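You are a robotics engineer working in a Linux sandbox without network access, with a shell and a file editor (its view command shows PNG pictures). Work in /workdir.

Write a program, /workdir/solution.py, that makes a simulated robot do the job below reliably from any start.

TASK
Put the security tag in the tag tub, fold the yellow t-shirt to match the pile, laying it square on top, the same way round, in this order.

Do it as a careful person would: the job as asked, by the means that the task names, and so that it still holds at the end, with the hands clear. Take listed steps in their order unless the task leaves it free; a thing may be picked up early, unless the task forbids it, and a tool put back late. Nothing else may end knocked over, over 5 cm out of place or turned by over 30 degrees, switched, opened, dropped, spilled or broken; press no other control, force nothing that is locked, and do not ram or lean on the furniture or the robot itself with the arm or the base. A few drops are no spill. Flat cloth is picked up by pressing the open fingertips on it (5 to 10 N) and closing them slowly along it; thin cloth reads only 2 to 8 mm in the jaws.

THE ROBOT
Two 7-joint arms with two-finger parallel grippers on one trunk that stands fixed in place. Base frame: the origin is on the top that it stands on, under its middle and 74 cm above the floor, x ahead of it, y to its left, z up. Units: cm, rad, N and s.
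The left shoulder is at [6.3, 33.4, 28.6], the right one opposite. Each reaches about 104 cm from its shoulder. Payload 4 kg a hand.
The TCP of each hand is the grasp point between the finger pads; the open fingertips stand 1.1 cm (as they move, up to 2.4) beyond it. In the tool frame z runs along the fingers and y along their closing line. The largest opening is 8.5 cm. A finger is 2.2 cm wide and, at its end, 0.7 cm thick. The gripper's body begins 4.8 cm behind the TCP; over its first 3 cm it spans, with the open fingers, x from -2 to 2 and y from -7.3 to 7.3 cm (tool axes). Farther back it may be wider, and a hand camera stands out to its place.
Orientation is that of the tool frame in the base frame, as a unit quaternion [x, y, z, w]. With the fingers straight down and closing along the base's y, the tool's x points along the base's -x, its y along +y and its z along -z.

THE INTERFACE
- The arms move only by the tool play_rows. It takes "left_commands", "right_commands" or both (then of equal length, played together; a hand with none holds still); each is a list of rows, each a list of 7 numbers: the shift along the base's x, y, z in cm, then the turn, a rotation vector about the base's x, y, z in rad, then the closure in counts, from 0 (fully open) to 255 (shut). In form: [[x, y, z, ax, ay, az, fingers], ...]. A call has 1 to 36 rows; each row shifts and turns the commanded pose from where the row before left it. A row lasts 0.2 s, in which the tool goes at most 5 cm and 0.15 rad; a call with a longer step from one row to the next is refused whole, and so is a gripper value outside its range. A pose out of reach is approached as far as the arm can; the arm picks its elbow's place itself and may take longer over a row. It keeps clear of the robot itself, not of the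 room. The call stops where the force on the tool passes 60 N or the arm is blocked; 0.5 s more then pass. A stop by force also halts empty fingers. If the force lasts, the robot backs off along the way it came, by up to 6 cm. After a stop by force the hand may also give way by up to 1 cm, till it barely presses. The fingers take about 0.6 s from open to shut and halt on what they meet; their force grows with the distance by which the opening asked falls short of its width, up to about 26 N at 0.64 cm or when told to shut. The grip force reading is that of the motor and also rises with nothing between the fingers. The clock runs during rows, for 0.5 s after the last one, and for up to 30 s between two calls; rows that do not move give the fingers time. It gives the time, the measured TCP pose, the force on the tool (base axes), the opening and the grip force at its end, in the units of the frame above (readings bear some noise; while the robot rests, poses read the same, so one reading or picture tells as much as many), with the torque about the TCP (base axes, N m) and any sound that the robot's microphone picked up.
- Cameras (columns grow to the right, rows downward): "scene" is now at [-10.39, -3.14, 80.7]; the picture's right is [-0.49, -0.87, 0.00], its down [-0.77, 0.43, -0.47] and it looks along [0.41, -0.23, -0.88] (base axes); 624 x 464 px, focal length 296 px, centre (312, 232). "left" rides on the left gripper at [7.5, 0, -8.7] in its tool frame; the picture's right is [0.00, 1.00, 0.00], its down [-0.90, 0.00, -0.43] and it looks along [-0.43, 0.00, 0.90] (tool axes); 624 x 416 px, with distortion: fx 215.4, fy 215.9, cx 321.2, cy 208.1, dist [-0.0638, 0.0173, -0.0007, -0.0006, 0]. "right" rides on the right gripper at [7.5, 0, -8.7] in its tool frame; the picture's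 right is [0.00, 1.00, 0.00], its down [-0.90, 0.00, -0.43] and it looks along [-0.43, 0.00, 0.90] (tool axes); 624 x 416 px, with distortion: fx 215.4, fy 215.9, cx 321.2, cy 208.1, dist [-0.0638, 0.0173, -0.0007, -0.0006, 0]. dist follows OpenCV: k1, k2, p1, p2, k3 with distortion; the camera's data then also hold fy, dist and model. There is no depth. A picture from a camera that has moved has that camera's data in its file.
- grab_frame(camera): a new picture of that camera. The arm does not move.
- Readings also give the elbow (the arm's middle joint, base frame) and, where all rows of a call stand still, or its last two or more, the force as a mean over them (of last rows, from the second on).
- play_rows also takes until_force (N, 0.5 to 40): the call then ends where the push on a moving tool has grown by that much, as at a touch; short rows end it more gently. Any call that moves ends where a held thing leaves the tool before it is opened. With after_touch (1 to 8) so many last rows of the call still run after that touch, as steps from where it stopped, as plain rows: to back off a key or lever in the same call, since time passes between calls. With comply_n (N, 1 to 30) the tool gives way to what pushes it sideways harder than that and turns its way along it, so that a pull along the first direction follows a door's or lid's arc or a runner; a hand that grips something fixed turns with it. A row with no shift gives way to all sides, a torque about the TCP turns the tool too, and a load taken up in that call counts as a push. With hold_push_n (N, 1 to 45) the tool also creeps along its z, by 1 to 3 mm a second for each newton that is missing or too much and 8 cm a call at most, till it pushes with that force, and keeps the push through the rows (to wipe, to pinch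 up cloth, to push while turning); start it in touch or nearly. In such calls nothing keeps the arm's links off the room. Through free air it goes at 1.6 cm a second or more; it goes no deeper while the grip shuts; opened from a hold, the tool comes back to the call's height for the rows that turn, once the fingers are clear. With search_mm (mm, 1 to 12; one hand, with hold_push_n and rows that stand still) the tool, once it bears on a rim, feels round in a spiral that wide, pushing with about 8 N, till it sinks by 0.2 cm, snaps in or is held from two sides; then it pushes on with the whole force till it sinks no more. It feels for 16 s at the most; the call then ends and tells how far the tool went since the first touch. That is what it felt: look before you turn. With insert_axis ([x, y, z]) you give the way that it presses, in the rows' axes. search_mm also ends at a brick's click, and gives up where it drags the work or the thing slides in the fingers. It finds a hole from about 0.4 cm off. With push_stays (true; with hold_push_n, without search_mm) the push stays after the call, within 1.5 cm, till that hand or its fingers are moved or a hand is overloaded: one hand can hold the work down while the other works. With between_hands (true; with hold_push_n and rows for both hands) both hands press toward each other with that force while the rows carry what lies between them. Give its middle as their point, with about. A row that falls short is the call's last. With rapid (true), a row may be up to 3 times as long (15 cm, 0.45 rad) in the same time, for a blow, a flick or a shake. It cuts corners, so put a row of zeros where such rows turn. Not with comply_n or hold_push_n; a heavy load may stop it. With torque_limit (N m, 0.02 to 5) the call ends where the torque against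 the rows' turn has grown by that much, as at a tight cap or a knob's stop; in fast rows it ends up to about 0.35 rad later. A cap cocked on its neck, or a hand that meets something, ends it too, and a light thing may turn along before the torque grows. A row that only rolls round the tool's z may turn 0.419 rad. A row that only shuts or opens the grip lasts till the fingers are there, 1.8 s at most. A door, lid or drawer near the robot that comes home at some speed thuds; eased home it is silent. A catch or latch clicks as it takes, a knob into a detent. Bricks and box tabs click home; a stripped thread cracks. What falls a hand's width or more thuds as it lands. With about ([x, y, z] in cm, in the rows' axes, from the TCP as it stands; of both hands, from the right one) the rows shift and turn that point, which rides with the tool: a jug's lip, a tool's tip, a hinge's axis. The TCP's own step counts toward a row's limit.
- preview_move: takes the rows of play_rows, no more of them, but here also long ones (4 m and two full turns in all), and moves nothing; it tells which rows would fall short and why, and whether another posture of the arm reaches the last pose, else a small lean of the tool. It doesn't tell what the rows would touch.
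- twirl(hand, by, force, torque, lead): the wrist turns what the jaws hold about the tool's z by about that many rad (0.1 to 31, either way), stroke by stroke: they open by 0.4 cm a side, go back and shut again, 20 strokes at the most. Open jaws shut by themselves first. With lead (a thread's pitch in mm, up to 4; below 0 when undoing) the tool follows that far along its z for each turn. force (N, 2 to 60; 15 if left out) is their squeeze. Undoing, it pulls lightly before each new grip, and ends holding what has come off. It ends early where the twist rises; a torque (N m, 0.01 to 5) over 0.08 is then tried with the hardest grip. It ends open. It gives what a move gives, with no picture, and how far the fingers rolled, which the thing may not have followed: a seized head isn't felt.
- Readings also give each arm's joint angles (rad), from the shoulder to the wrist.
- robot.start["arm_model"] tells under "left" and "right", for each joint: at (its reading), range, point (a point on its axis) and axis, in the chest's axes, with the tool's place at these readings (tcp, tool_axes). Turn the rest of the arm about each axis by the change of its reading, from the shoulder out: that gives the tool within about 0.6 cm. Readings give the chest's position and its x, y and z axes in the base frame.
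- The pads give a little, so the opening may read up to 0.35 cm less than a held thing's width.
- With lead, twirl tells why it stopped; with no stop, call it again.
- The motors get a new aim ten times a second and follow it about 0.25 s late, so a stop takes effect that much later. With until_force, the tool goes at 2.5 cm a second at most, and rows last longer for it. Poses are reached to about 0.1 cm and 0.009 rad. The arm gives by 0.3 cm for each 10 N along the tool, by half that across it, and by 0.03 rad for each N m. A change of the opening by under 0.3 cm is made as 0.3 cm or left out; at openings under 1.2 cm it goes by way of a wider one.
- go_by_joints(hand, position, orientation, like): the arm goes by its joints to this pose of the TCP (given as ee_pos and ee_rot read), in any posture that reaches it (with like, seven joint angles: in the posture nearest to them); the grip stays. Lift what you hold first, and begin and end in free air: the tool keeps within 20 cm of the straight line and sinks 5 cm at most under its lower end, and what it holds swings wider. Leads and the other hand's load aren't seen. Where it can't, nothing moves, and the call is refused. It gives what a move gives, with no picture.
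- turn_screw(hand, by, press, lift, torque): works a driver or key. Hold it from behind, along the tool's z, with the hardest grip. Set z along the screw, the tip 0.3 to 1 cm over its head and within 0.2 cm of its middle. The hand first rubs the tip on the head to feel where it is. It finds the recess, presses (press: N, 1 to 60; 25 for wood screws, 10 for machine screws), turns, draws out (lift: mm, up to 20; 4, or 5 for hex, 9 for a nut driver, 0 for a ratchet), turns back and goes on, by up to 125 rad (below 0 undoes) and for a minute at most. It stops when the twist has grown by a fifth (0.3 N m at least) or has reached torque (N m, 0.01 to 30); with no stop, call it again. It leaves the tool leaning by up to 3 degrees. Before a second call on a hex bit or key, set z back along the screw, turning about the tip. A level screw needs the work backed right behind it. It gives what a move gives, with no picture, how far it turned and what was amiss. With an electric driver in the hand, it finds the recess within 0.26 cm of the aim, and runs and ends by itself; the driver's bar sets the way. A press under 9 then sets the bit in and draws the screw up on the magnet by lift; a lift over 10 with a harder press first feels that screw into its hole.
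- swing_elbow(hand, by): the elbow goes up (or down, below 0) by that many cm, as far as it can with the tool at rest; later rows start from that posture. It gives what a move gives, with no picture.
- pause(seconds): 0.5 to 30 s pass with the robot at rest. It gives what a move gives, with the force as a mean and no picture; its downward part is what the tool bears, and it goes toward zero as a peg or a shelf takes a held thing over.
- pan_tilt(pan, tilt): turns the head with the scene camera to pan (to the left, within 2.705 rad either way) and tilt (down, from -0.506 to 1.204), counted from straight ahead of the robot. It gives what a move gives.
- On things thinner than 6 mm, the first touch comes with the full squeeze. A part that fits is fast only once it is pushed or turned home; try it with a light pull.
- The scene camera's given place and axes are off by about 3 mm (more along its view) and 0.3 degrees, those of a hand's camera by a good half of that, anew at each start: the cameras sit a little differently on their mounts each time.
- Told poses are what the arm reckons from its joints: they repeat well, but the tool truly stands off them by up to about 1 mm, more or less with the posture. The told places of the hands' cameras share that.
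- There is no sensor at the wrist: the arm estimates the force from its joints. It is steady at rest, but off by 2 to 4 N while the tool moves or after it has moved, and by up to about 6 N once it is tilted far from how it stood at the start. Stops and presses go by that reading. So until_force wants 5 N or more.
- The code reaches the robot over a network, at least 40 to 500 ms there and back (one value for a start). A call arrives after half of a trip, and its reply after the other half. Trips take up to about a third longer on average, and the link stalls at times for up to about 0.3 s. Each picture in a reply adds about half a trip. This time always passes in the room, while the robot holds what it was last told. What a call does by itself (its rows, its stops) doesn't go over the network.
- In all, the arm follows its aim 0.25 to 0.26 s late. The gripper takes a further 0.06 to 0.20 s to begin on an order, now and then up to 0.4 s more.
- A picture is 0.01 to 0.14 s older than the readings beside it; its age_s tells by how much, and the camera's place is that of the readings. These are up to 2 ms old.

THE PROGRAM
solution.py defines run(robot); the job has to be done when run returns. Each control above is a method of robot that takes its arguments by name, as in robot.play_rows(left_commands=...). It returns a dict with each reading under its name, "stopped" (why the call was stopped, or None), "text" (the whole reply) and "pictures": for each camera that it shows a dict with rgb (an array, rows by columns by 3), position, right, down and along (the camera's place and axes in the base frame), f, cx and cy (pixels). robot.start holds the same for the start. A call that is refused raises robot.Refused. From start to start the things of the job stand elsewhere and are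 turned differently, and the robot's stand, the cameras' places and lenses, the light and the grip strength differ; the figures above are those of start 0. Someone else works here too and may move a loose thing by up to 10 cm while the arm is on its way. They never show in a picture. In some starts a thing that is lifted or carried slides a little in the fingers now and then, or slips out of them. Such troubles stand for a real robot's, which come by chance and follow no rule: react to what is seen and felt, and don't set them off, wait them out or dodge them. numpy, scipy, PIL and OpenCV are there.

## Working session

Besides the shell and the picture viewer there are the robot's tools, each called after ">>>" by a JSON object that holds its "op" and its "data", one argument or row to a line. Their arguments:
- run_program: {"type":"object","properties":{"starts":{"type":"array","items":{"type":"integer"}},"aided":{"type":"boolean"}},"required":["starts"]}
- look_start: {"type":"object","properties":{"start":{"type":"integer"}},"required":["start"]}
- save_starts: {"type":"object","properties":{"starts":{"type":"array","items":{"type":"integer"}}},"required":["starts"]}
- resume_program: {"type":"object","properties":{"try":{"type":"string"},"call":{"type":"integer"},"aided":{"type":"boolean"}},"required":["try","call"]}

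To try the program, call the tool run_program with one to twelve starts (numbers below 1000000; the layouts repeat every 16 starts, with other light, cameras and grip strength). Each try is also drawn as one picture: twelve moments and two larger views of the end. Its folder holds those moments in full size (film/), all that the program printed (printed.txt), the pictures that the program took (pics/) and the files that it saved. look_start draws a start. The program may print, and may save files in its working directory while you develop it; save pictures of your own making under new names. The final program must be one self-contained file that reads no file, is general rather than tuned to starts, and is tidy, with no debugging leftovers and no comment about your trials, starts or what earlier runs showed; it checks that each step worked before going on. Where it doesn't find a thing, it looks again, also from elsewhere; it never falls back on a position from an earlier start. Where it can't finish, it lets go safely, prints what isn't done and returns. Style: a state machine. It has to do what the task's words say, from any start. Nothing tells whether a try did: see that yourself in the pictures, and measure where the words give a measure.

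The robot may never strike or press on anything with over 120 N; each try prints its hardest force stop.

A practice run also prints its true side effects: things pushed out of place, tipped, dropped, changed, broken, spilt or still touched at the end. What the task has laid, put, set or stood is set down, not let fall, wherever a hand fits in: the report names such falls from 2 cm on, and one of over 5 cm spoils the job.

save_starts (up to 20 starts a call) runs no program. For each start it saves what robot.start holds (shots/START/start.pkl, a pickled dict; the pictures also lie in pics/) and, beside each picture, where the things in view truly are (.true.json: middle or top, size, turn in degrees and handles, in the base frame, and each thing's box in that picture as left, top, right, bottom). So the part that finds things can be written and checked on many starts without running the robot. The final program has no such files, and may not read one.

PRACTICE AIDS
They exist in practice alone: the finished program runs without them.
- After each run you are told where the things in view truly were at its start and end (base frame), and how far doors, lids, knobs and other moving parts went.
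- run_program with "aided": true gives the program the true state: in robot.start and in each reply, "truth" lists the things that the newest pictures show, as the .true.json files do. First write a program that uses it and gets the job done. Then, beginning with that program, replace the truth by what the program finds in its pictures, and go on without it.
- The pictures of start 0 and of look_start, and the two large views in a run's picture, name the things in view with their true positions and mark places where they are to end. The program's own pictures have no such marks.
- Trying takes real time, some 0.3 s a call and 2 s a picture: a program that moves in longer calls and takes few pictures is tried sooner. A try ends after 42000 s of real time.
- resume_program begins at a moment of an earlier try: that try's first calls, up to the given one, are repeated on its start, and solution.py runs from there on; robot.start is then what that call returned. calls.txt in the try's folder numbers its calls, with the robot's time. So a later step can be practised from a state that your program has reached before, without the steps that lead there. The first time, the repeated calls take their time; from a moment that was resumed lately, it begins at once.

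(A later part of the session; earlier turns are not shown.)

```bash
cd /workdir; cat src/a_base.py
```

```text
"""Puts the security tag in its tub, then folds the t-shirt and lays it on the pile.

Lengths are in cm and angles in degrees, in the base frame. A hand's pose is told by the place of
its closed fingertips, its yaw (the way along the width of the pads, at right angles to the closing
line) and its lean (the way in which the fingers point away from straight down).
"""
from collections import Counter
from contextlib import suppress
from dataclasses import dataclass

import cv2
import numpy as np
from scipy.optimize import least_squares
from scipy.spatial.transform import Rotation

HANDS = ('left', 'right')
SIDE = {'left': 1, 'right': -1}
OTHER = {'left': 'right', 'right': 'left'}
ACROSS = np.array([0.0, 1.0])

# The robot.
SHOULDER = {hand: np.array([6.0, 33.0 * SIDE[hand], 28.6]) for hand in HANDS}
TIP = 2.4                       # closed fingertips beyond the TCP
WRIST = 33.35                   # wrist centre behind the closed fingertips
UPPER_ARM, FOREARM = 42.1, 31.4
SPAN = (26.5, 70.0)             # usable distance from shoulder to wrist
CAMERA = (7.5, 0.0, -11.1)      # a hand's camera, from the closed fingertips
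TWIST = 122.0                   # usable yaw to either side of the wrist's middle
MAST_RADIUS, ARM_RADIUS = 5.5, 5.5
# Balls (x, y, z from the fingertips, radius) that cover hand, camera and wrist.
HAND_BALLS = np.array([[0, 4.5, -7, 2.3], [0, -4.5, -7, 2.3], [0, 0, -13, 4.5], [7.5, 0, -11, 2.8],
                       [-6, 0, -12, 2.0], [0, 0, -20, 4.7], [5.5, 0, -20, 3.5], [0, 0, -27, 4.7]])

# The things: the corners of one half of the outline, along and across, and the height.
TAG_SHAPE = ([(-2.7, 1.0), (2.7, 1.0)], 1.5)
TUB_SHAPE = ([(-5.4, 4.6), (-4.6, 5.4), (4.6, 5.4), (5.4, 4.6)], 5.0)
PILE_SHAPE = ([(-10.3, 7.4), (-9.4, 8.3), (8.6, 8.5), (10.9, 4.9)], 6.3)
PILE_LENGTH, PILE_WIDTH, PILE_TOP = 22.9, 18.9, PILE_SHAPE[1]
FOLD_TOP = PILE_TOP + 2.6       # with the folded shirt on it
PRINT_PLACE = (-3.2, 0.0)       # of the print on that shirt, along and across the pile


class Trouble(Exception):
    """A step did not go as it was meant to."""


# ---------------------------------------------------------------- geometry

def wrap(angle):
    return (angle + 180.0) % 360.0 - 180.0


def unit(angle):
    return np.stack([np.cos(np.radians(angle)), np.sin(np.radians(angle))], -1)


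def heading(vector):
    vector = np.asarray(vector)
    return np.degrees(np.arctan2(vector[..., 1], vector[..., 0]))


def norm(vector):
    return np.linalg.norm(vector, axis=-1)


def excess(value):
    return np.maximum(value, 0.0)


def tilting(lean):
    lean = np.radians(lean)
    return Rotation.from_rotvec(np.stack([lean[..., 1], -lean[..., 0], 0 * lean[..., 0]], -1))


def orientation(yaw, lean):
    return tilting(lean) * Rotation.from_euler('z', yaw, degrees=True) * Rotation.from_quat([0, 1, 0, 0])


def yaw_and_lean(rotation):
    axis = rotation.apply([0, 0, 1])
    lean = unit(heading(axis)) * np.degrees(np.arccos(np.clip(-axis[2], -1, 1)))
    return np.degrees((orientation(0, lean).inv() * rotation).as_rotvec()[2]) * -1, lean


def finger_axis(lean):
    lean = np.radians(lean)
    angle = norm(lean)[..., None]
    return np.concatenate([lean * np.sinc(angle / np.pi), -np.cos(angle)], -1)


def closure(opening):
    """Gripper counts for an opening; 0 shuts with full force."""
    if opening <= 0:
        return 255
    return float(np.interp(opening, [0, 2.7, 4.5, 5.2, 8.5], [228, 172, 120, 100, 0]))


def shortening(opening):
    """How far the fingertips draw back as they open."""
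    return float(np.interp(opening, [0, 2, 3.5, 5.2, 7, 8.5], [0, 0.02, 0.1, 0.3, 0.75, 1.3]))


# ---------------------------------------------------------------- reach

LEANS = np.array([(a, b) for a in range(-72, 73, 2) for b in range(-72, 73, 2) if np.hypot(a, b) <= 72], float)


def middle_yaw(hand, tip, lean):
    """The yaw at which the last joint stands in the middle of its range."""
    wrist = np.asarray(tip[:3], float) - WRIST * finger_axis(lean)
    return heading(wrist - SHOULDER[hand]) + 180.0


def strain(hand, tip, leans, roomy=False):
    """For each lean, by how much the arm would be out of reach or too near to the robot itself.

    With `roomy` the upper arm also keeps from standing upright, where the arm may change its posture.
    """
    shoulder = SHOULDER[hand]
    axes = finger_axis(leans)
    wrists = tip - WRIST * axes
    span = norm(wrists - shoulder)
    total = excess(SPAN[0] - span) + excess(span - SPAN[1])
    if roomy:
        total += excess(FOREARM + 5 - norm(wrists - shoulder - (0, 0, UPPER_ARM)))
    for back, radius in ((6, 4), (12, 6), (20, 6), (27, 5), (WRIST, 5.5)):
        spots = tip - back * axes
        own = np.hypot(norm(spots[:, :2] - shoulder[:2]), excess(spots[:, 2] - 33))
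        other = norm(spots[:, :2] - SHOULDER[OTHER[hand]][:2])
        total += excess(radius + MAST_RADIUS + 0.5 - norm(spots[:, :2]))
        total += excess(radius + ARM_RADIUS + 0.5 - own) + excess(radius + ARM_RADIUS + 2 - other)
    arm = wrists[:, :2] - shoulder[:2]
    share = np.clip(-(arm @ shoulder[:2]) / np.maximum(norm(arm) ** 2, 1e-6), 0, 1)
    total += excess(2 * MAST_RADIUS - norm(shoulder[:2] + share[:, None] * arm))
    return total + 20 * ((wrists[:, 0] < shoulder[0]) & (wrists[:, 1] * SIDE[hand] < 0))


def reachable_lean(hand, tips, wish=(0, 0), stiff=None, roomy=False):
    """The lean nearest to the wish that suits one place or several; changes along the heading `stiff` count more."""
    wish = np.asarray(wish, float)
    leans = np.vstack([wish, LEANS])
    worst = np.max([strain(hand, tip[:3], leans, roomy) for tip in np.atleast_2d(tips)], axis=0)
    cost = norm(leans - wish) + 40 * worst
    if stiff is not None:
        cost += 3 * np.abs((leans - wish) @ unit(stiff))
    return leans[np.argmin(cost)]


def easier_yaw(hand, tip, yaw, lean=None):
    """Of a yaw and its opposite, the one that twists the wrist less."""
    middle = middle_yaw(hand, tip, reachable_lean(hand, tip) if lean is None else lean)
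    return middle + wrap(2 * (yaw - middle)) / 2


def plan_grip(hand, tip, yaws, posts=()):
    """The cheapest (cost, yaw, lean) for the fingertips at `tip`, clear of posts (xy, radius, height)."""
    tip = np.asarray(tip, float)
    posts = [((0, 0), MAST_RADIUS, 99), *((SHOULDER[h][:2], ARM_RADIUS, 35) for h in HANDS), *posts]
    leans = LEANS[norm(LEANS) <= 52]
    base = norm(leans) + 40 * strain(hand, tip, leans)
    middle = middle_yaw(hand, tip, leans)
    plans = []
    for yaw in yaws:
        twist = np.abs(wrap(yaw - middle))
        cost = base + 2 * np.abs(leans @ unit(yaw + 90)) + 0.05 * twist + 3 * excess(twist - TWIST)
        balls = tip + np.einsum('nij,kj->nki', orientation(yaw, leans).as_matrix(), HAND_BALLS[:, :3])
        radii = HAND_BALLS[:, 3] + 1.0
        cost += 20 * excess(radii - balls[..., 2]).sum(1)
        for centre, radius, height in posts:
            gap = np.hypot(excess(norm(balls[..., :2] - centre) - radius), excess(balls[..., 2] - height))
            cost += 20 * excess(radii - gap).sum(1)
        plans.append((cost.min(), yaw, leans[np.argmin(cost)]))
    return min(plans, key=lambda plan: plan[0])


def doorway(hand, state):
    """The nearest state in front of the mast and the arms' bases, where a hand has room to turn."""
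    state = state.copy()
    if state[0] < 22:
        out = state[1] * SIDE[hand]
        limit = 16 + 2 * excess(state[0] - 8)
        out = max(out, 56) if out > 33 else np.clip(out, -limit, limit)
        state[:2] = 32 if 0 < out < 33 else 24, out * SIDE[hand]
    return state


def route(hand, start, end):
    """States that lead over the things, on an arc round the shoulder."""
    lifted = [np.array([*state[:2], max(state[2], 15), *state[3:]]) for state in (start, end)]
    if norm(end[:2] - start[:2]) < 12 and abs(end[3] - start[3]) < 20:
        return [start, lifted[0], *[lifted[1]] * 10, end]
    pivot = SHOULDER[hand][:2]
    first, last = (doorway(hand, state) for state in lifted)
    polar = np.array([(norm(state[:2] - pivot), heading(state[:2] - pivot)) for state in (first, last)])
    arc = []
    for share in np.linspace(0, 1, 5):
        state = first + share * (last - first)
        radius, bearing = polar[0] + share * (polar[1] - polar[0])
        bulge = min(1.0, norm(last[:2] - first[:2]) * min(share, 1 - share) / 12)
        state[:2] = pivot + (radius + bulge * (np.clip(radius, 40, 46) - radius)) * unit(bearing)
        state[0] = min(state[0], max(44.0, last[0]))
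        state[4:6] = reachable_lean(hand, state, state[4:6], roomy=True)
        middle = middle_yaw(hand, state, state[4:6])
        state[3] = middle + np.clip(state[3] - middle, -TWIST - 20, TWIST + 20)
        arc.append(state)
    out, back = np.linspace(lifted[0], arc[0], 4)[1:-1], np.linspace(arc[-1], lifted[1], 4)[1:-1]
    for state in (*out, *back):
        state[4:6] = reachable_lean(hand, state, state[4:6])
    return [start, lifted[0], *out, *arc, *back, lifted[1], end]


# ---------------------------------------------------------------- motion

@dataclass
class To:
    """A waypoint; what is left out stays as it is. The lean is a wish unless `exact` is set."""
    at: object = None
    z: float = None
    by: object = None
    yaw: float = None
    lean: object = None
    opening: float = None
    exact: bool = False


class Arms:
    """Moves the hands along waypoints. A state is [x, y, z, yaw, lean x, lean y, closure]."""

    def __init__(self, robot):
        self.robot = robot
        self.reading = dict(robot.start)
        self.state, self.wish = {}, {}
        for hand in HANDS:
            gripping = self.reading[hand + '_finger_force'] > 15
            self.state[hand] = np.array([*self.pose(hand), closure(0 if gripping else self.opening(hand))])
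            self.wish[hand] = self.state[hand][4:6].copy()

    def call(self, control, **arguments):
        reply = getattr(self.robot, control)(**arguments)
        self.reading.update(reply)
        return reply

    def opening(self, hand):
        return self.reading[hand + '_grip_width']

    def tip(self, hand):
        return self.state[hand][:3].copy()

    def yaw(self, hand):
        return self.state[hand][3]

    def lean(self, hand):
        return self.state[hand][4:6].copy()

    def pose(self, hand):
        """The measured pose, with the yaw counted on as far as the wrist is wound."""
        yaw, lean = yaw_and_lean(Rotation.from_quat(self.reading[hand + '_ee_rot']))
        tip = np.array(self.reading[hand + '_ee_pos']) + TIP * finger_axis(lean)
        wound = middle_yaw(hand, tip, lean) - SIDE[hand] * np.degrees(self.reading[hand + '_joint angles'][6])
        return np.array([*tip, wound + wrap(yaw - wound), *lean])

    def targets(self, hand, waypoints):
        states = [self.state[hand].copy()]
        for point in waypoints:
            state = states[-1].copy()
            if point.at is not None:
                state[:len(point.at)] = point.at
            if point.z is not None:
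                state[2] = point.z
            if point.by is not None:
                state[:3] += point.by
            if point.lean is not None:
                state[4:6] = self.wish[hand] = np.array(point.lean, float)
            if not point.exact:
                state[4:6] = reachable_lean(hand, state, self.wish[hand])
            if point.yaw is not None:
                middle = middle_yaw(hand, state, state[4:6])
                state[3] = middle + wrap(point.yaw - middle)
            if point.opening is not None:
                state[6] = closure(point.opening)
            states.append(state)
        return states

    @staticmethod
    def rows(states):
        turns = [orientation(state[3], state[4:6]) for state in states]
        places = [state[:3] - TIP * finger_axis(state[4:6]) for state in states]
        return [[*map(float, places[i] - places[i - 1]), *map(float, (turns[i] * turns[i - 1].inv()).as_rotvec()),
                 int(round(states[i][6]))] for i in range(1, len(states))]

    def move(self, paths, **settings):
        """Plays the hands' waypoints together."""
        self.follow({hand: self.targets(hand, path) for hand, path in paths.items()}, **settings)

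    def follow(self, targets, step=4.5, least=1, most=36, **options):
        """Plays the hands' states together: at most `step` cm a row, `least` rows a leg or more, `most` rows a call."""
        legs = max(map(len, targets.values())) - 1
        steps, counts = np.broadcast_to(step, legs), np.broadcast_to(least, legs)
        tracks = {hand: [states[0]] for hand, states in targets.items()}
        for leg in range(legs):
            ends = {hand: (states[min(leg, len(states) - 1)], states[min(leg + 1, len(states) - 1)])
                    for hand, states in targets.items()}
            count = max(counts[leg], *(int(np.ceil(max(norm(b[:3] - a[:3]) / steps[leg], norm(b[3:6] - a[3:6]) / 8.4,
                                                       abs(b[6] - a[6]) / 255) - 1e-6))
                                       for a, b in ends.values()))
            while count:
                parts = {hand: list(np.linspace(a, b, count + 1)) for hand, (a, b) in ends.items()}
                if all(norm(row[:3]) < 4.95 and norm(row[3:6]) < 0.149
                       for part in parts.values() for row in self.rows(part)):
                    for hand, part in parts.items():
                        tracks[hand] += part[1:]
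                    break
                count += 1
        total = max(map(len, tracks.values())) - 1
        for first in range(0, total, most):
            self.play({hand: track[first:first + most + 1] for hand, track in tracks.items()}, options)

    def send(self, tracks, options):
        return self.call('play_rows', **{hand + '_commands': self.rows(track) for hand, track in tracks.items()},
                         **options)

    def remainder(self, tracks):
        """What is left of the tracks after a call that was broken off."""
        self.call('pause', seconds=0.5)
        poses = {hand: self.pose(hand) for hand in tracks}
        done = np.argmin(sum(norm(np.array(track)[:, :3] - poses[hand][:3]) for hand, track in tracks.items()))
        for hand, track in tracks.items():
            self.state[hand] = np.array([*poses[hand], track[done][6]])
        return {hand: [self.state[hand], *track[max(done, 1):]] for hand, track in tracks.items()}

    def play(self, tracks, options):
        try:
            reply = self.send(tracks, options)
        except self.robot.Refused as refusal:
            print(f'going on from where the hands are, since {refusal}')
            reply = self.send(self.remainder(tracks), options)
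        misses = []
        for hand, track in tracks.items():
            state, pose = track[-1].copy(), self.pose(hand)
            miss = norm(state[:3] - pose[:3])
            pressing = norm(self.reading[hand + '_force']) > 4
            if reply['stopped'] or miss > (1.5 if pressing else 0.4):
                state[:6] = pose
            self.state[hand] = state
            misses.append(miss)
        if max(misses) > 2.5 or (reply['stopped'] and 'until_force' not in options):
            raise Trouble(reply['stopped'] or f'a hand stopped {max(misses):.1f} cm short')

    def go(self, hand, *waypoints, **settings):
        self.move({hand: waypoints}, **settings)

    def travel(self, goals):
        """Takes hands through free air to their goals, and leaves the arms in the plain elbow-up posture."""
        routes = {hand: route(hand, *self.targets(hand, [goal])) for hand, goal in goals.items()}
        try:
            self.follow(routes, step=4.9, least=0)
        except Trouble as trouble:
            print(f'going by the joints, since {trouble}')
        for hand, states in routes.items():
            self.settle(hand, states[-1])

    def settle(self, hand, state):
        """Goes to a state by the joints, unless the arm stands there in the plain posture."""
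        middle = middle_yaw(hand, state, state[4:6])
        plain = -SIDE[hand] * np.radians([middle - 180, 0, 0, 0, 0, 0, state[3] - middle]) + (0, 0.4, 0, 1.6, 0, 1.1, 0)
        joints = self.reading[hand + '_joint angles']
        arrived = norm(self.tip(hand) - state[:3]) < 1.5 and abs(self.yaw(hand) - state[3]) < 5
        if arrived and max(abs(joints[i] - plain[i]) for i in (0, 2)) < 1.5 and abs(joints[4]) < 2.0:
            return
        if not arrived and self.tip(hand)[2] < 12:
            self.go(hand, To(z=15, exact=True))
        try:
            self.call('go_by_joints', hand=hand, like=[float(v) for v in plain],
                      position=[float(v) for v in state[:3] - TIP * finger_axis(state[4:6])],
                      orientation=[float(v) for v in orientation(state[3], state[4:6]).as_quat()])
        except self.robot.Refused:
            if not arrived:
                raise
        self.state[hand][:6] = self.pose(hand)

    def look(self, camera, height=0.0):
        return View(self.call('grab_frame', camera=camera)['pictures'][camera], height)
```

```bash
cd /workdir; cat src/b_see.py
```

```text
# ---------------------------------------------------------------- seeing

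CELL = 0.2
CELLS = np.stack(np.meshgrid(np.arange(-16, 72, CELL), np.arange(-86, 86, CELL), indexing='ij'), -1)


def disc(radius):
    return cv2.getStructuringElement(cv2.MORPH_ELLIPSE, (2 * round(radius / CELL) + 1,) * 2)


def grown(mask, radius):
    return cv2.dilate(mask.astype(np.uint8), disc(radius)) > 0


def opened(mask, radius):
    return cv2.morphologyEx(mask.astype(np.uint8), cv2.MORPH_OPEN, disc(radius)) > 0


def closed(mask, radius):
    return cv2.morphologyEx(mask.astype(np.uint8), cv2.MORPH_CLOSE, disc(radius)) > 0


def area(mask):
    return np.count_nonzero(mask) * CELL ** 2


def filled(mask, convex=False):
    outlines = cv2.findContours(mask.astype(np.uint8), cv2.RETR_EXTERNAL, cv2.CHAIN_APPROX_SIMPLE)[0]
    if convex and outlines:
        outlines = [cv2.convexHull(np.vstack(outlines))]
    return cv2.drawContours(np.zeros(mask.shape, np.uint8), outlines, -1, 1, cv2.FILLED) > 0


def blobs(mask, smallest, largest=np.inf):
    """The connected parts of a mask whose area lies in a range, the biggest first."""
    _, labels, stats, _ = cv2.connectedComponentsWithStats(mask.astype(np.uint8))
    areas = stats[:, cv2.CC_STAT_AREA] * CELL ** 2
    return [labels == i for i in np.argsort(-areas) if i and smallest <= areas[i] <= largest]


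def near(centre, radius):
    return norm(CELLS - np.asarray(centre)[:2]) <= radius


class View:
    """A picture cast onto a level plane, sorted into the colours of the things."""

    def __init__(self, picture, height=0.0):
        self.picture, self.height = picture, height
        self.eye = np.array(picture['position'], float)
        rays = np.dstack([CELLS, np.full(CELLS.shape[:2], height)]) - self.eye
        depth = rays @ np.array(picture['along'])
        x, y = (rays @ np.array(picture[axis]) / np.maximum(depth, 1.0) for axis in ('right', 'down'))
        k1, k2, p1, p2, k3 = picture.get('dist', (0, 0, 0, 0, 0))
        square = np.minimum(x * x + y * y, 6.0)
        gain = 1 + k1 * square + k2 * square ** 2 + k3 * square ** 3
        x, y = (x * gain + 2 * p1 * x * y + p2 * (square + 2 * x * x),
                y * gain + 2 * p2 * x * y + p1 * (square + 2 * y * y))
        columns = (picture['cx'] + picture['f'] * x - 0.5).astype(np.float32)
        rows = (picture['cy'] + picture.get('fy', picture['f']) * y - 0.5).astype(np.float32)
        rgb = cv2.GaussianBlur(np.asarray(picture['rgb'], np.float32), (3, 3), 0.6)
        self.rgb = cv2.remap(rgb, columns, rows, cv2.INTER_LINEAR) * (depth > 1.0)[..., None]
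        red, green, blue = np.moveaxis(self.rgb, -1, 0) + 1.0
        self.lit = self.rgb.max(-1) > 35
        self.bright = red
        self.blueness = np.log(blue / red)
        self.red = self.lit & (green < 0.6 * red) & (blue < 0.6 * red)
        self.yellow = self.lit & (blue < 0.52 * red) & (green >= 0.6 * red) & (green < 1.1 * red)
        bluish = self.lit & (self.blueness > -0.05) & (CELLS[..., 0] > 0) & (CELLS[..., 0] < 38)
        self.table_blue = np.median(self.blueness[bluish]) if bluish.any() else 0.15
        self.table = self.lit & (self.blueness > self.table_blue - 0.11)

    def on_table(self, blob):
        """The share of a blob's surroundings that is table."""
        return self.table[grown(blob, 2.0) & ~filled(grown(blob, 1.0))].mean()

    def print_on(self, blob, convex=False):
        """The blue print that a yellow blob shows; in a convex blob it may reach to the edge."""
        parts = blobs(opened(filled(blob, convex) & self.lit & (self.blueness > 0.1), 0.2), 1.0)
        return parts[0] if parts else np.zeros_like(blob)

    def lowered(self, points, z):
        """Where points that are seen on this plane lie if their height is z."""
        return self.eye[:2] + (points - self.eye[:2]) * (self.eye[2] - z) / (self.eye[2] - self.height)


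@dataclass
class Box:
    centre: np.ndarray
    yaw: float
    misfit: float


def silhouette(view, shape, pose):
    """Where the corners of an upright thing at (x, y, yaw) are seen."""
    half, height = shape
    corners = np.vstack([half, np.array(half) * (1, -1)])
    foot = pose[:2] + corners @ np.array([unit(pose[2]), unit(pose[2] + 90)])
    eye = view.eye
    return np.vstack([eye[:2] + (foot - eye[:2]) * (eye[2] - view.height) / (eye[2] - z) for z in (0, height)])


def fit_box(view, blob, shape, yaws=range(0, 180, 30)):
    """The place at which an upright thing of that shape gives the outline of the blob."""
    ways = unit(np.arange(0, 360, 10))
    seen = (CELLS[blob] @ ways.T).max(0)

    def misfit(pose):
        return (silhouette(view, shape, pose) @ ways.T).max(0) - seen

    middle = view.lowered(CELLS[blob].mean(0), shape[1] / 2)
    best = min((least_squares(misfit, [*middle, yaw], loss='soft_l1', f_scale=0.5, x_scale=[1, 1, 10])
                for yaw in yaws), key=lambda fit: fit.cost)
    return Box(best.x[:2], wrap(best.x[2]), float(np.sqrt(np.mean(best.fun ** 2))))


def best_of(boxes):
    return min((box for box in boxes if box is not None), key=lambda box: box.misfit, default=None)


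def find_tub(view):
    shapes = [filled(blob, convex=True) for blob in blobs(closed(view.red, 0.6), 30, 600)]
    return best_of(fit_box(view, shape, TUB_SHAPE) for shape in shapes if view.on_table(shape) > 0.3)


def white_on_table(view):
    """What is both brighter and less blue than the table round it."""
    small = cv2.resize(view.bright, None, fx=0.2, fy=0.2, interpolation=cv2.INTER_AREA)
    level = cv2.resize(cv2.medianBlur(np.clip(small, 0, 255).astype(np.uint8), 13), view.bright.shape[::-1])
    pale = (view.blueness < view.table_blue - 0.07) & (view.blueness > -0.45)
    return pale & (view.bright > 1.22 * level) & ~grown(view.red | view.yellow, 0.5)


def find_tag(view, within=None):
    """The white blob that is most like the tag: of its outline, bright, and with table all round it."""
    boxes = []
    for blob in blobs(closed(white_on_table(view), 0.4), 6, 45):
        if within is None or within[blob].any():
            contrast = view.bright[blob].mean() / view.bright[grown(blob, 2.0) & ~grown(blob, 1.0)].mean()
            box = fit_box(view, blob, TAG_SHAPE)
            box.misfit += 2 * (1 - view.on_table(blob)) + 2 * excess(1.5 - contrast)
            boxes.append(box)
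    return best_of(box for box in boxes if box.misfit < 1.6)


def tub_holds_tag(view):
    for blob in blobs(closed(view.red, 0.6), 30, 600):
        inside = ~grown(~filled(blob, convex=True), 0.8)
        level = np.median(view.bright[blob])
        if blobs(opened(inside & (view.blueness > -0.45) & (view.bright > 0.7 * level), 0.5), 3.5, 40):
            return True
    return False


def garments(view, without=False):
    """The yellow things on the table."""
    return [blob for blob in blobs(opened(closed(view.yellow, 0.4) & ~np.asarray(without), 0.4), 60)
            if view.on_table(blob) > 0.25]


def find_pile(view, without=False):
    """The pile, with its yaw toward the collar, which lies opposite the print."""
    boxes = []
    for blob in garments(view, without):
        mark = view.print_on(blob)
        if area(mark) > 6:
            box = fit_box(view, blob, PILE_SHAPE)
            away = box.centre - view.lowered(CELLS[mark].mean(0), PILE_TOP)
            boxes.append(fit_box(view, blob, PILE_SHAPE, heading(away) + np.array([-20, 0, 20])))
    return best_of(boxes)


def garment_at(view, spot):
    around = near(spot, 14)
    blob = max(garments(view), key=lambda blob: area(blob & around), default=around & False)
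    if not (blob & around).any():
        raise Trouble('the pile is not to be seen')
    return blob


def find_topped_pile(view, pile):
    """The outline of the pile with the shirt on it, near to where the pile was last."""
    return fit_box(view, garment_at(view, pile.centre), (PILE_SHAPE[0], FOLD_TOP), [pile.yaw])


def find_shirt(view, pile):
    """The biggest yellow thing on the table other than the pile."""
    cells = np.round((silhouette(view, PILE_SHAPE, (*pile.centre, pile.yaw)) - CELLS[0, 0]) / CELL)
    covered = cv2.fillConvexPoly(np.zeros(CELLS.shape[:2], np.uint8), cv2.convexHull(np.int32(cells[:, ::-1])), 1)
    return next((filled(blob) for blob in garments(view, grown(covered, 1.4))), None)


def find_ends(shirt):
    """The narrow ends that stick out of a heap, the longest first, each as (tip, heading inward)."""
    core = opened(shirt, 4.4)
    depth = cv2.distanceTransform((~core).astype(np.uint8), cv2.DIST_L2, 5) * CELL
    ends = []
    for lobe in blobs(shirt & (depth > 0.5), 1.5):
        points, longest = CELLS[lobe], depth[lobe].max()
        outer = points[depth[lobe] > 0.6 * longest].mean(0)
        inward = heading(CELLS[shirt & near(outer, 6.0)].mean(0) - outer)
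        behind = np.percentile((points - outer) @ unit(inward), 2)
        ends.append((longest * np.sqrt(area(lobe)), outer + behind * unit(inward), inward))
    return [end[1:] for end in sorted(ends, key=lambda end: -end[0])]


def farthest_end(shirt, way):
    """The end of the cloth that lies farthest along a heading, as (tip, heading inward)."""
    points = CELLS[shirt]
    reach = points @ unit(way)
    outer = points[reach > reach.max() - 1.5].mean(0)
    inward = heading(CELLS[shirt & near(outer, 5.0)].mean(0) - outer)
    return outer - 0.4 * unit(inward), inward


def corner_of(shirt, way):
    points = CELLS[shirt]
    reach = points @ unit(way)
    return points[reach > reach.max() - 0.24].mean(0)


def lies_flat(shirt, corners):
    """Whether the front corners are those of a hem that lies straight, with the body square behind it."""
    hem = corners['left'] - corners['right']
    offsets = CELLS - (corners['left'] + corners['right']) / 2
    behind, aside = offsets @ unit(heading(hem) + 90), np.abs(offsets @ unit(heading(hem)))
    body = (aside < norm(hem) / 2) & (behind > 0) & (behind < 11)
    return (26 < norm(hem) < 34 and abs(hem[0]) < 10 and area(shirt) > 620
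            and area(body & ~shirt) < 20 and area(shirt & (behind < 11) & ~body) < 70)


def front_edge(view, y):
    """How far ahead the table ends, or the end of the view."""
    band = np.abs(CELLS[0, :, 1] - y) < 25
    clear = view.lit & ~grown(view.yellow | view.red, 1.0)
    profile = np.ma.median(np.ma.masked_array(view.blueness, ~clear)[:, band], axis=1).filled(view.table_blue)
    reach = round(2.0 / CELL)
    fall = np.convolve(profile, [-1] * reach + [1] * reach, 'same') / reach
    xs = CELLS[:, 0, 0]
    fall[(xs < 30) | (xs > xs[-1] - 3)] = 0
    return xs[np.argmax(fall)] if fall.max() > 0.06 else xs[-1]


class Outline:
    """A shirt that lies with its collar toward +x or -x: `down` runs from the collar, `across` from the middle."""

    def __init__(self, mask, way):
        points = CELLS[mask]
        self.way = way
        along, across = points[:, 0] * way, points[:, 1]
        self.middle = np.median(across)
        self.collar = np.percentile(along[np.abs(across - self.middle) < 7], 99.7)
        self.down, self.across = self.collar - along, across - self.middle

    def spot(self, across, down):
        return np.array([self.way * (self.collar - down), self.middle + across])

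    def side(self, side, first, last):
        """How far the cloth mostly reaches to one side between two levels."""
        return np.median([(side * self.across)[np.abs(self.down - level) < 0.3].max(initial=0.0)
                          for level in np.linspace(first, last, 5)])

    def top(self, across):
        """The level at which the cloth begins."""
        return self.down[np.abs(self.across - across) < 0.8].min(initial=50.0)

    def bottom(self, across):
        """The level at which the cloth ends."""
        return self.down[np.abs(self.across - across) < 0.8].max(initial=0.0)

    def waist(self):
        """The level of the fold at the waist, its middle and its width."""
        level = self.bottom(0.0)
        left, right = (self.side(side, level - 3.5, level - 1.0) for side in (1, -1))
        return level, (left - right) / 2, left + right

    def neck(self, middle):
        """How far beside that middle the collar lies, going by its two ends; 0 if they are not clear."""
        ends = []
        for side in (1, -1):
            out = side * (self.across - middle)
            height = np.where((out > 2) & (out < 9), 0.15 * out - self.down, -99)
            ends.append(out[height > height.max() - 0.3].mean())
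        return (ends[0] - ends[1]) / 2 if 9.6 < sum(ends) < 12.5 else 0.0

    def doubled(self, shortest, longest):
        """Whether the shirt lies folded once, straight across and to a length in that range."""
        level, middle, width = self.waist()
        skew = self.bottom(middle + 11) - self.bottom(middle - 11)
        return shortest < level < longest and 28.5 < width < 37 and abs(skew) < 2.6


def fault_of_fold(view, pile):
    """What is amiss with the shirt on the pile, if anything. The view is cast onto the shirt's height."""
    blob = garment_at(view, pile.centre)
    mark = view.print_on(blob, convex=True)
    axes = unit(pile.yaw + np.array([0, 90])).T
    over = np.abs((CELLS[blob] - pile.centre) @ axes).max(0) - (PILE_LENGTH / 2, PILE_WIDTH / 2)
    if over.max() > 1.9:
        return f'it sticks out by {over.max():.1f} cm'
    if area(mark) < 26:
        return 'its print is not all on top'
    points = (CELLS[mark] - pile.centre) @ axes
    off = np.abs(points.mean(0) - PRINT_PLACE).max()
    if off > 2.4:
        return f'it lies {off:.1f} cm off'
    turn = abs(wrap(2 * heading(np.linalg.eigh(np.cov(points.T))[1][:, 0]))) / 2
    return f'it is turned by {turn:.0f} degrees' if turn > 13 else None
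```

```bash
cd /workdir; sed -n 1,380p src/c_job.py
```

```text
# ---------------------------------------------------------------- the job

class Job:
    """A state machine: each state does one step, checks it and names the next state."""

    TRIES = 20                  # of any one state
    REDOS = 4                   # new beginnings with the shirt, after which a flawed fold is left as it is
    # The states that carry the shirt, and for those of both hands the one that takes hold of it anew.
    CARRYING = {'trail': None, 'change_ends': None, 'spread': None, 'open_out': 'take_corners',
                'lay_flat': 'take_corners', 'lay_halved': 'take_waist', 'lay_on_pile': 'check_halved'}
    HEM_DOWN = {-1: 0.6, 1: 2.0}    # how far below the collar the hem is put down, by the way of the pile's collar
    SHIFT = {-1: 1.1, 1: 0.3}   # how far toward its collar the shirt is held over the pile, likewise
    SIDE_OPENING = 5.5          # of the pinches on the shirt's side
    # For the pinch at the collar's end of that side and the one at the waist:
    FOLD = (9.7, 9.9)           # how far from the shirt's middle it is
    SWING = (11.6, 14.2)        # how far it goes out beyond the pile's middle
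    FINISH = (6.1, 6.9)         # how far it comes back before it opens
    # For the hand on the pile's side and the other one:
    SPLAY = (10.0, -3.0)        # its forward lean in the pinch
    SIDE_LEAN = (0.0, 42.0)     # its outward lean over the pile
    LAG = (0.0, 0.9)            # how far the cloth stays behind it for that lean
    SLANT = 11.0                # of a hand that pushes the pile

    def __init__(self, robot):
        self.robot, self.arms = robot, Arms(robot)
        self.tries, self.setbacks = Counter(), Counter()
        self.tag_done = self.shirt_done = False
        self.edge = self.wall = None            # where the table ends, and what stands there
        self.scene_shifts = []                  # hand cameras against the head camera
        self.tag = self.tub = self.head_tag = self.head_tub = self.tag_hand = self.tag_width = None
        self.decoys = np.zeros(CELLS.shape[:2], bool)
        self.pile = self.home = None            # the pile as it lies now and as it lay at first
        self.topping = None                     # what the shirt on it adds to its outline
        self.beside_pile = False                # cloth that is not to be taken for the pile
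        self.near = self.far = self.collar = None   # the hand on the pile's side, the other, the collar's way along x
        self.lane_y = self.fold_y = self.land_x = 0.0
        self.first = 'left'                     # the hand that has the shirt, or is to take it
        self.mirrored = False                   # that hand has the side that belongs to the other one
        self.aim = None                         # the heading in which the end to be taken lies, if known
        self.doubled = False                    # the shirt lies folded once, and is to be opened by its sleeves
        self.openings = 0                       # how often in a row it was opened out by two corners
        self.pinched = {}                       # hand -> where it last took hold
        self.resume = None                      # the state that follows once the shirt is put back
        self.turn = self.half = 0.0             # the turn that a held sleeve needs; half the span between pinches
        self.tail = 0.0                         # how far the trailed shirt reaches from the hand
        self.holds = {}                         # hand -> (place along the shirt's side, which end)

    def run(self):
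        state = 'survey'
        while state:
            self.tries[state] += 1
            if self.tries[state] > self.TRIES:
                state = self.give_up(state)
                continue
            try:
                state = getattr(self, state)()
            except (Trouble, self.robot.Refused) as trouble:
                print(f'{state}: {trouble}')
                state = self.recover(state)
        self.report()

    # -------- helpers

    def scene(self, height=0.5):
        """The head camera's view, shifted to agree with the hand cameras."""
        picture = dict(self.arms.call('grab_frame', camera='scene')['pictures']['scene'])
        if self.scene_shifts:
            picture['position'] = np.array(picture['position']) + (*np.mean(self.scene_shifts, 0), 0)
        return View(picture, height)

    def compare(self, from_head, from_hand):
        if from_head and from_head.misfit < 0.7 and norm(from_hand.centre - from_head.centre) < 1.8:
            self.scene_shifts.append(from_hand.centre - from_head.centre)

    def park(self, *hands):
        """Takes empty hands out of the camera's way, to the sides."""
        self.arms.travel({hand: To((40, 58 * SIDE[hand], 28), yaw=195 if hand == 'left' else 165, lean=(0, 0))
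                          for hand in hands or HANDS})

    def look_at(self, hand, spot, height=0.0, distance=40.0):
        """The view of a hand's camera onto a spot, past the fingers, from the side away from the shoulder."""
        bearing = np.clip(heading(spot - SHOULDER[hand][:2]), -55, 55)
        leans = -np.array([0, 5, -5, 10, -10, 15, -20, 20, -30, 25, 30, 35, 40])[:, None] * unit(bearing)
        tips = np.array([*spot, height]) - orientation(bearing + 180, leans).apply(
            CAMERA + distance * np.array([-0.21, 0, 0.98]))
        best = np.argmin([strain(hand, tip, lean[None], roomy=True)[0] for tip, lean in zip(tips, leans)])
        self.arms.travel({hand: To(tips[best], yaw=bearing + 180, lean=leans[best])})
        return self.arms.look(hand, height)

    def pinch(self, grips, opening=5.0, level=0.0):
        """Presses the open fingertips on the cloth and shuts them along it. grips: hand -> (xy, yaw, lean)."""
        approach, closing = {}, {}
        for hand, (spot, yaw, wish) in grips.items():
            if spot[0] > self.wall - 8.5:
                raise Trouble('there is no room for the hand')
            self.pinched[hand] = np.array([*spot, level])
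            lean = reachable_lean(hand, (*spot, level), wish, stiff=yaw + 90)
            axis = finger_axis(lean)
            rest = np.array([*spot, level + 1.1 * abs(axis[:2] @ unit(yaw)) - 0.05])
            skew = abs(axis[:2] @ unit(yaw + 90))

            def at(width, lift=0.0):
                return rest + axis * shortening(width) + (0, 0, lift + skew * (width / 2 + 0.7))

            approach[hand] = To(at(opening), z=level + 15, yaw=yaw, lean=lean, opening=opening)
            closing[hand] = [To(at(opening, 2.5), lean=lean, exact=True), To(at(opening, 1.0), exact=True),
                             To(at(opening), exact=True)]
            for i, width in enumerate(np.linspace(opening, 0, 6)[1:]):
                wiggle = (*(0.06 * (-1) ** i * unit(yaw)), 0)
                closing[hand].append(To(at(width) + wiggle, opening=width, exact=True))
            closing[hand].append(To(by=(0, 0, 0.15), exact=True))
        if np.ptp([grip[0] for grip in grips.values()], axis=0).max() > 22:
            self.arms.travel(approach)
        else:
            for hand in grips:
                self.arms.travel({hand: approach[hand]})
        self.arms.move(closing, least=[1, 1, 2, 1, 1, 1, 1, 1, 2])
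        return self.holding(*grips)

    def holding(self, *hands):
        return all(self.arms.state[hand][6] == 255 and self.arms.opening(hand) > 0.09 for hand in hands or HANDS)

    def check_hang(self, *hands):
        """Makes sure that the lifted shirt is still held. From here on it can't be put back as it lay."""
        self.pinched = {}
        if not self.holding(*hands):
            raise Trouble('the shirt slipped')

    def let_go(self, ways):
        """Opens the pinches and draws the fingers off the cloth. ways: hand -> level step to take meanwhile."""
        paths = {}
        for hand, way in ways.items():
            lean = self.arms.lean(hand)
            back = -finger_axis(lean)
            paths[hand] = [To(by=(*(0.3 * way), 0.3), opening=2.8, exact=True),
                           To(by=1.8 * back + (*way, 0), exact=True),
                           To(by=3.5 * back + (*way, 3.5), exact=True)]
        self.arms.move(paths, least=[3, 2, 2])

    def abreast(self, y, half, *points):
        """Paths for both hands, side by side about the line y. points: (x, z, lean forward)."""
        return {hand: [To((x, y + SIDE[hand] * half, z), yaw=180 - 90 * SIDE[hand], lean=(lean, 0))
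                       for x, z, lean in points] for hand in HANDS}

    def in_lane(self, hand, x, out, z):
        """A place over the lane, that far toward the hand's own side."""
        return x, SIDE[hand] * max(SIDE[hand] * self.lane_y + out, -20.0), z

    def shirt(self, view):
        mask = find_shirt(view, self.pile)
        if mask is None:
            raise Trouble('the shirt is not to be seen')
        return mask

    # -------- finding the things

    def lookouts(self, first='left'):
        """Views of the table from the hands, one after the other."""
        for x, y in ((20, 55), (18, 15), (36, 30), (4, 55)):
            for hand in (first, OTHER[first]):
                yield self.look_at(hand, np.array([x, y * SIDE[hand]]), distance=46)
                self.park(hand)

    def survey(self):
        """Finds the tag and the tub."""
        self.park()
        self.arms.call('pan_tilt', pan=0.0, tilt=1.15)
        scene = self.scene(0.0)
        self.edge = front_edge(scene, 0.0)
        self.wall = self.edge if self.edge > 52 else 90.0
        self.tag = self.head_tag = find_tag(scene, ~self.decoys)
        self.tub = self.head_tub = find_tub(scene)
        if not self.tag and self.tub and tub_holds_tag(scene):
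            return 'check_tag'
        views = self.lookouts()
        while not (self.tag and self.tub and self.tub.misfit < 2):
            view = next(views, None)
            if view is None:
                break
            self.tag = self.tag or find_tag(view, ~self.decoys)
            self.tub = best_of([self.tub, find_tub(view)])
        if not self.tub:
            return 'survey'
        self.park()
        return 'take_tag' if self.tag else 'check_tag'

    # -------- the tag

    def plan_tag(self, hand, about=None):
        """Cost, yaw, lean and opening of the best grip on the tag: by its sides, or else by its ends."""
        plans = []
        for turn, extra, opening in ((0, 0, 5.0), (180, 0, 5.0), (90, 35, 8.2), (270, 35, 8.2)):
            if about is None or abs(wrap(self.tag.yaw + turn - about)) <= 45:
                cost, yaw, lean = plan_grip(hand, (*self.tag.centre, 0.5), [self.tag.yaw + turn],
                                            [(self.tub.centre, 7.0, TUB_SHAPE[1])])
                plans.append((cost + extra, yaw, lean, opening))
        return min(plans, key=lambda plan: plan[0])

    def plan_tub(self, hand):
        return plan_grip(hand, (*self.tub.centre, 1.5), self.tub.yaw + np.arange(0, 360, 45))

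    def take_tag(self):
        """Grips the tag low on its sides."""
        hand = self.tag_hand = min(HANDS, key=lambda h: self.plan_tag(h)[0] + self.plan_tub(h)[0] + self.setbacks[h])
        self.setbacks[hand] += 25
        for _ in range(4):
            _, yaw, lean, opening = self.plan_tag(hand)
            self.arms.travel({hand: To(self.tag.centre - 6 * finger_axis(lean)[:2], z=15, yaw=yaw, lean=lean,
                                       opening=opening)})
            seen = find_tag(self.arms.look(hand), near(self.tag.centre, 14))
            if seen is None:
                self.decoys = near(self.tag.centre, 4)
                return 'survey'
            moved, self.tag = norm(seen.centre - self.tag.centre), seen
            if moved < 2.5:
                break
        self.compare(self.head_tag, self.tag)
        _, yaw, lean, opening = self.plan_tag(hand, self.arms.yaw(hand))
        axis = finger_axis(lean)

        def at(width):
            lowest = 1.1 * abs(axis[:2] @ unit(yaw)) + (width / 2 + 0.7) * abs(axis[:2] @ unit(yaw + 90))
            return np.array([*(self.tag.centre + 0.6 * axis[:2]), 0.25 + lowest]) + axis * shortening(width)

        self.arms.go(hand, To(at(opening) - 3 * axis + (0, 0, 3), yaw=yaw, lean=lean, opening=opening, exact=True),
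                     To(at(opening), exact=True), To(at(opening - 1.8), opening=opening - 1.8, exact=True),
                     To(exact=True), To(opening=0, exact=True), To(exact=True), least=[1, 3, 3, 1, 2, 2])
        self.tag_width = self.arms.opening(hand)
        if not 1.2 < self.tag_width < 6.2:
            self.arms.go(hand, To(opening=opening, exact=True), To(z=15), least=[3, 1])
            return 'survey'
        self.arms.go(hand, To(by=-3 * axis + (0, 0, 3), exact=True), To(z=15))
        return 'place_tag'

    def place_tag(self):
        """Lowers the tag till it touches the tub's bottom, and lets go."""
        hand = self.tag_hand
        for _ in range(4):
            _, yaw, lean = self.plan_tub(hand)
            self.arms.travel({hand: To(self.tub.centre, z=17, yaw=yaw, lean=lean)})
            if self.arms.opening(hand) < 1.0:
                return 'survey'
            seen = find_tub(self.arms.look(hand))
            if seen is None or seen.misfit > 1.5:
                seen = best_of([seen, find_tub(self.look_at(hand, self.tub.centre)), find_tub(self.scene(0.0))])
            if seen is None:
                raise Trouble('the tub is not to be seen')
            moved, self.tub = norm(seen.centre - self.tub.centre), seen
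            if moved < 2.5 and norm(self.arms.tip(hand)[:2] - seen.centre) < 3:
                break
        else:
            return 'place_tag'
        self.compare(self.head_tub, self.tub)
        axis = finger_axis(lean)
        tip = np.array([*(self.tub.centre + 2.2 * axis[:2]), 0.8])
        out = axis / axis[2] * (0.5, 0.5, 1)
        self.arms.go(hand, To(tip + 7 * out, lean=lean, exact=True), To(tip, z=4.0, exact=True))
        self.arms.go(hand, To(tip, exact=True), step=0.5, until_force=7)
        self.arms.go(hand, To(by=(0, 0, 0.3), opening=self.tag_width + 1.4, exact=True),
                     To(by=8 * out, exact=True), To(z=19), least=[4, 3, 1])
        return 'check_tag'

    def check_tag(self):
        """Looks into the tub."""
        hand = self.tag_hand or min(HANDS, key=lambda h: self.plan_tub(h)[0])
        above = norm(self.arms.tip(hand)[:2] - self.tub.centre) < 6
        self.tag_done = ((above and tub_holds_tag(self.arms.look(hand)))
                         or tub_holds_tag(self.look_at(hand, self.tub.centre, distance=32)))
        self.park(hand)
        return 'plan_lane' if self.tag_done else 'survey'

    # -------- the pile

    def look_at_pile(self):
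        """Measures the pile from above."""
        for distance in (42, 46, 50):
            view = self.look_at(self.near, self.pile.centre, distance=distance + 10 * bool(self.topping))
            seen = self.find_topped(view) if self.topping else find_pile(view, self.beside_pile)
            if seen and seen.misfit < 1.5:
                moved, self.pile = norm(seen.centre - self.pile.centre), seen
                if seen.misfit < 0.9 and moved < 6:
                    self.home = self.home or Box(seen.centre.copy(), seen.yaw, seen.misfit)
                    return
        raise Trouble('the pile is not clearly to be seen')

    def find_topped(self, view):
        """The pile with the shirt on it, allowing for what the shirt adds to its outline."""
        seen = find_topped_pile(view, self.pile)
        return Box(seen.centre - self.topping.centre, seen.yaw - self.topping.yaw,
                   0.5 * abs(seen.misfit - self.topping.misfit))

    def plan_lane(self):
        """Chooses the strip of table between tub and pile in which the shirt is laid out."""
        self.pile = find_pile(self.scene(0.0))
        views = self.lookouts('left' if self.tub.centre[1] < 0 else 'right')
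        while not (self.pile and self.pile.misfit < 0.9):
            view = next(views, None)
            if view is None:
                return 'plan_lane'
            self.pile = find_pile(view)
        side = np.sign(self.pile.centre[1] - self.tub.centre[1])
        self.near, self.far = HANDS if side > 0 else HANDS[::-1]
        self.collar = np.sign(unit(self.pile.yaw)[0])
        self.first = 'right' if self.collar > 0 else 'left'
        self.land_x = min(self.wall - 32.5, 28.0) if self.collar > 0 else min(self.edge - 1.0, 43.0)
        tub_x, tub_y = self.tub.centre * (1, side)
        self.lane_y = side * max(tub_y + 29.0, -2.0)
        self.fold_y = side * max(tub_y + np.interp(self.land_x - tub_x, (20, 26), (29, 26)), -2.0)
        if side * (self.pile.centre[1] - self.lane_y) < 31:
            self.look_at_pile()
            self.push_pile(self.pile_axes()[1], side * (self.pile.centre[1] - self.lane_y) - 34)
        self.park()
        return 'take_sleeve'

    def pile_axes(self):
        """The ways along the pile as it lay at first, forward and toward the shirt. Pushes along them don't turn it."""
        askew = wrap(2 * self.home.yaw) / 2
        return unit(askew), unit(askew - 90 * SIDE[self.near])

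    def push_pile(self, way, distance):
        """Slides the pile with the flat sides of the open fingers, if the hand has room, and looks at it again."""
        hand, way, distance = self.near, way * np.sign(distance), abs(distance)
        if distance < 2.0:
            return
        half = (PILE_LENGTH if abs(way @ unit(self.pile.yaw)) > 0.7 else PILE_WIDTH) / 2
        touch = self.pile.centre - (half + 1.1) * way
        yaw = easier_yaw(hand, (*(touch + way * distance / 2), 1), heading(way), self.SLANT * way)
        if touch[0] + 16.5 > self.wall and unit(yaw)[0] < -0.5:
            yaw += 180

        def at(travel, lift=0.0):
            spot = touch + travel * way
            room = np.degrees(np.arcsin(np.clip((self.wall - 6.5 - spot[0]) / WRIST, 0, 1))) if way[0] < -0.5 else 90
            lean = reachable_lean(hand, (*spot, 1), min(self.SLANT, room) * way, stiff=heading(way))
            axis = finger_axis(lean)
            lowest = 3.7 * abs(axis[:2] @ unit(yaw + 90)) + 1.1 * abs(axis[:2] @ way)
            return To(np.array([*spot, lowest + lift + 0.35]) + shortening(6.0) * axis, yaw=yaw, lean=lean,
                      opening=6.0, exact=True)

        push = [at(travel) for travel in np.linspace(-1.5, distance, int(distance // 3) + 2)]
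        if max(norm(point.lean) for point in (at(-3.0), *push)) > 32:
            return
        self.arms.travel({hand: at(-3.0, 15)})
        self.arms.go(hand, at(-3.0, 6), at(-2.8))
        self.arms.go(hand, *push, step=1.5)
        self.pile.centre = self.pile.centre + distance * way
        with suppress(Trouble):
            self.arms.go(hand, at(distance - 2.5))
        self.arms.go(hand, at(distance - 3.0, 8), To(z=16))
        self.look_at_pile()

    def fetch_pile(self):
        """Slides the pile next to the shirt, where both hands reach it."""
        shirt = self.shirt(self.scene())
        self.beside_pile = grown(shirt, 1.3)
        self.look_at_pile()
        forward, inward = self.pile_axes()
        goal = np.array([min(self.edge - 11.0, self.wall - 30.5, 31.0), self.fold_y + 32.0 * SIDE[self.near]])
        if abs(self.pile.centre[1]) > 46:
            self.push_pile(forward, excess((goal - self.pile.centre) @ forward))
        offsets = CELLS[shirt] - self.pile.centre
        gap = (offsets @ inward)[np.abs(offsets @ forward) < PILE_LENGTH / 2 + 1].min(initial=99) - PILE_WIDTH / 2
        self.push_pile(inward, excess(min(gap - 1.5, (goal[1] - self.pile.centre[1]) / inward[1])))
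        self.park(self.near)
        return 'take_side'

    def return_pile(self):
        """Slides the pile back to where it lay."""
        if self.home:
            shirt = None if self.topping else find_shirt(self.scene(), self.pile)
            self.beside_pile = shirt is not None and grown(shirt, 1.3)
            self.look_at_pile()
            for way in self.pile_axes()[::-1]:
                self.push_pile(way, (self.home.centre - self.pile.centre) @ way)
            if norm(self.home.centre - self.pile.centre) > 3.0:
                return 'return_pile'
        return 'finish'

    # -------- spreading the shirt
```

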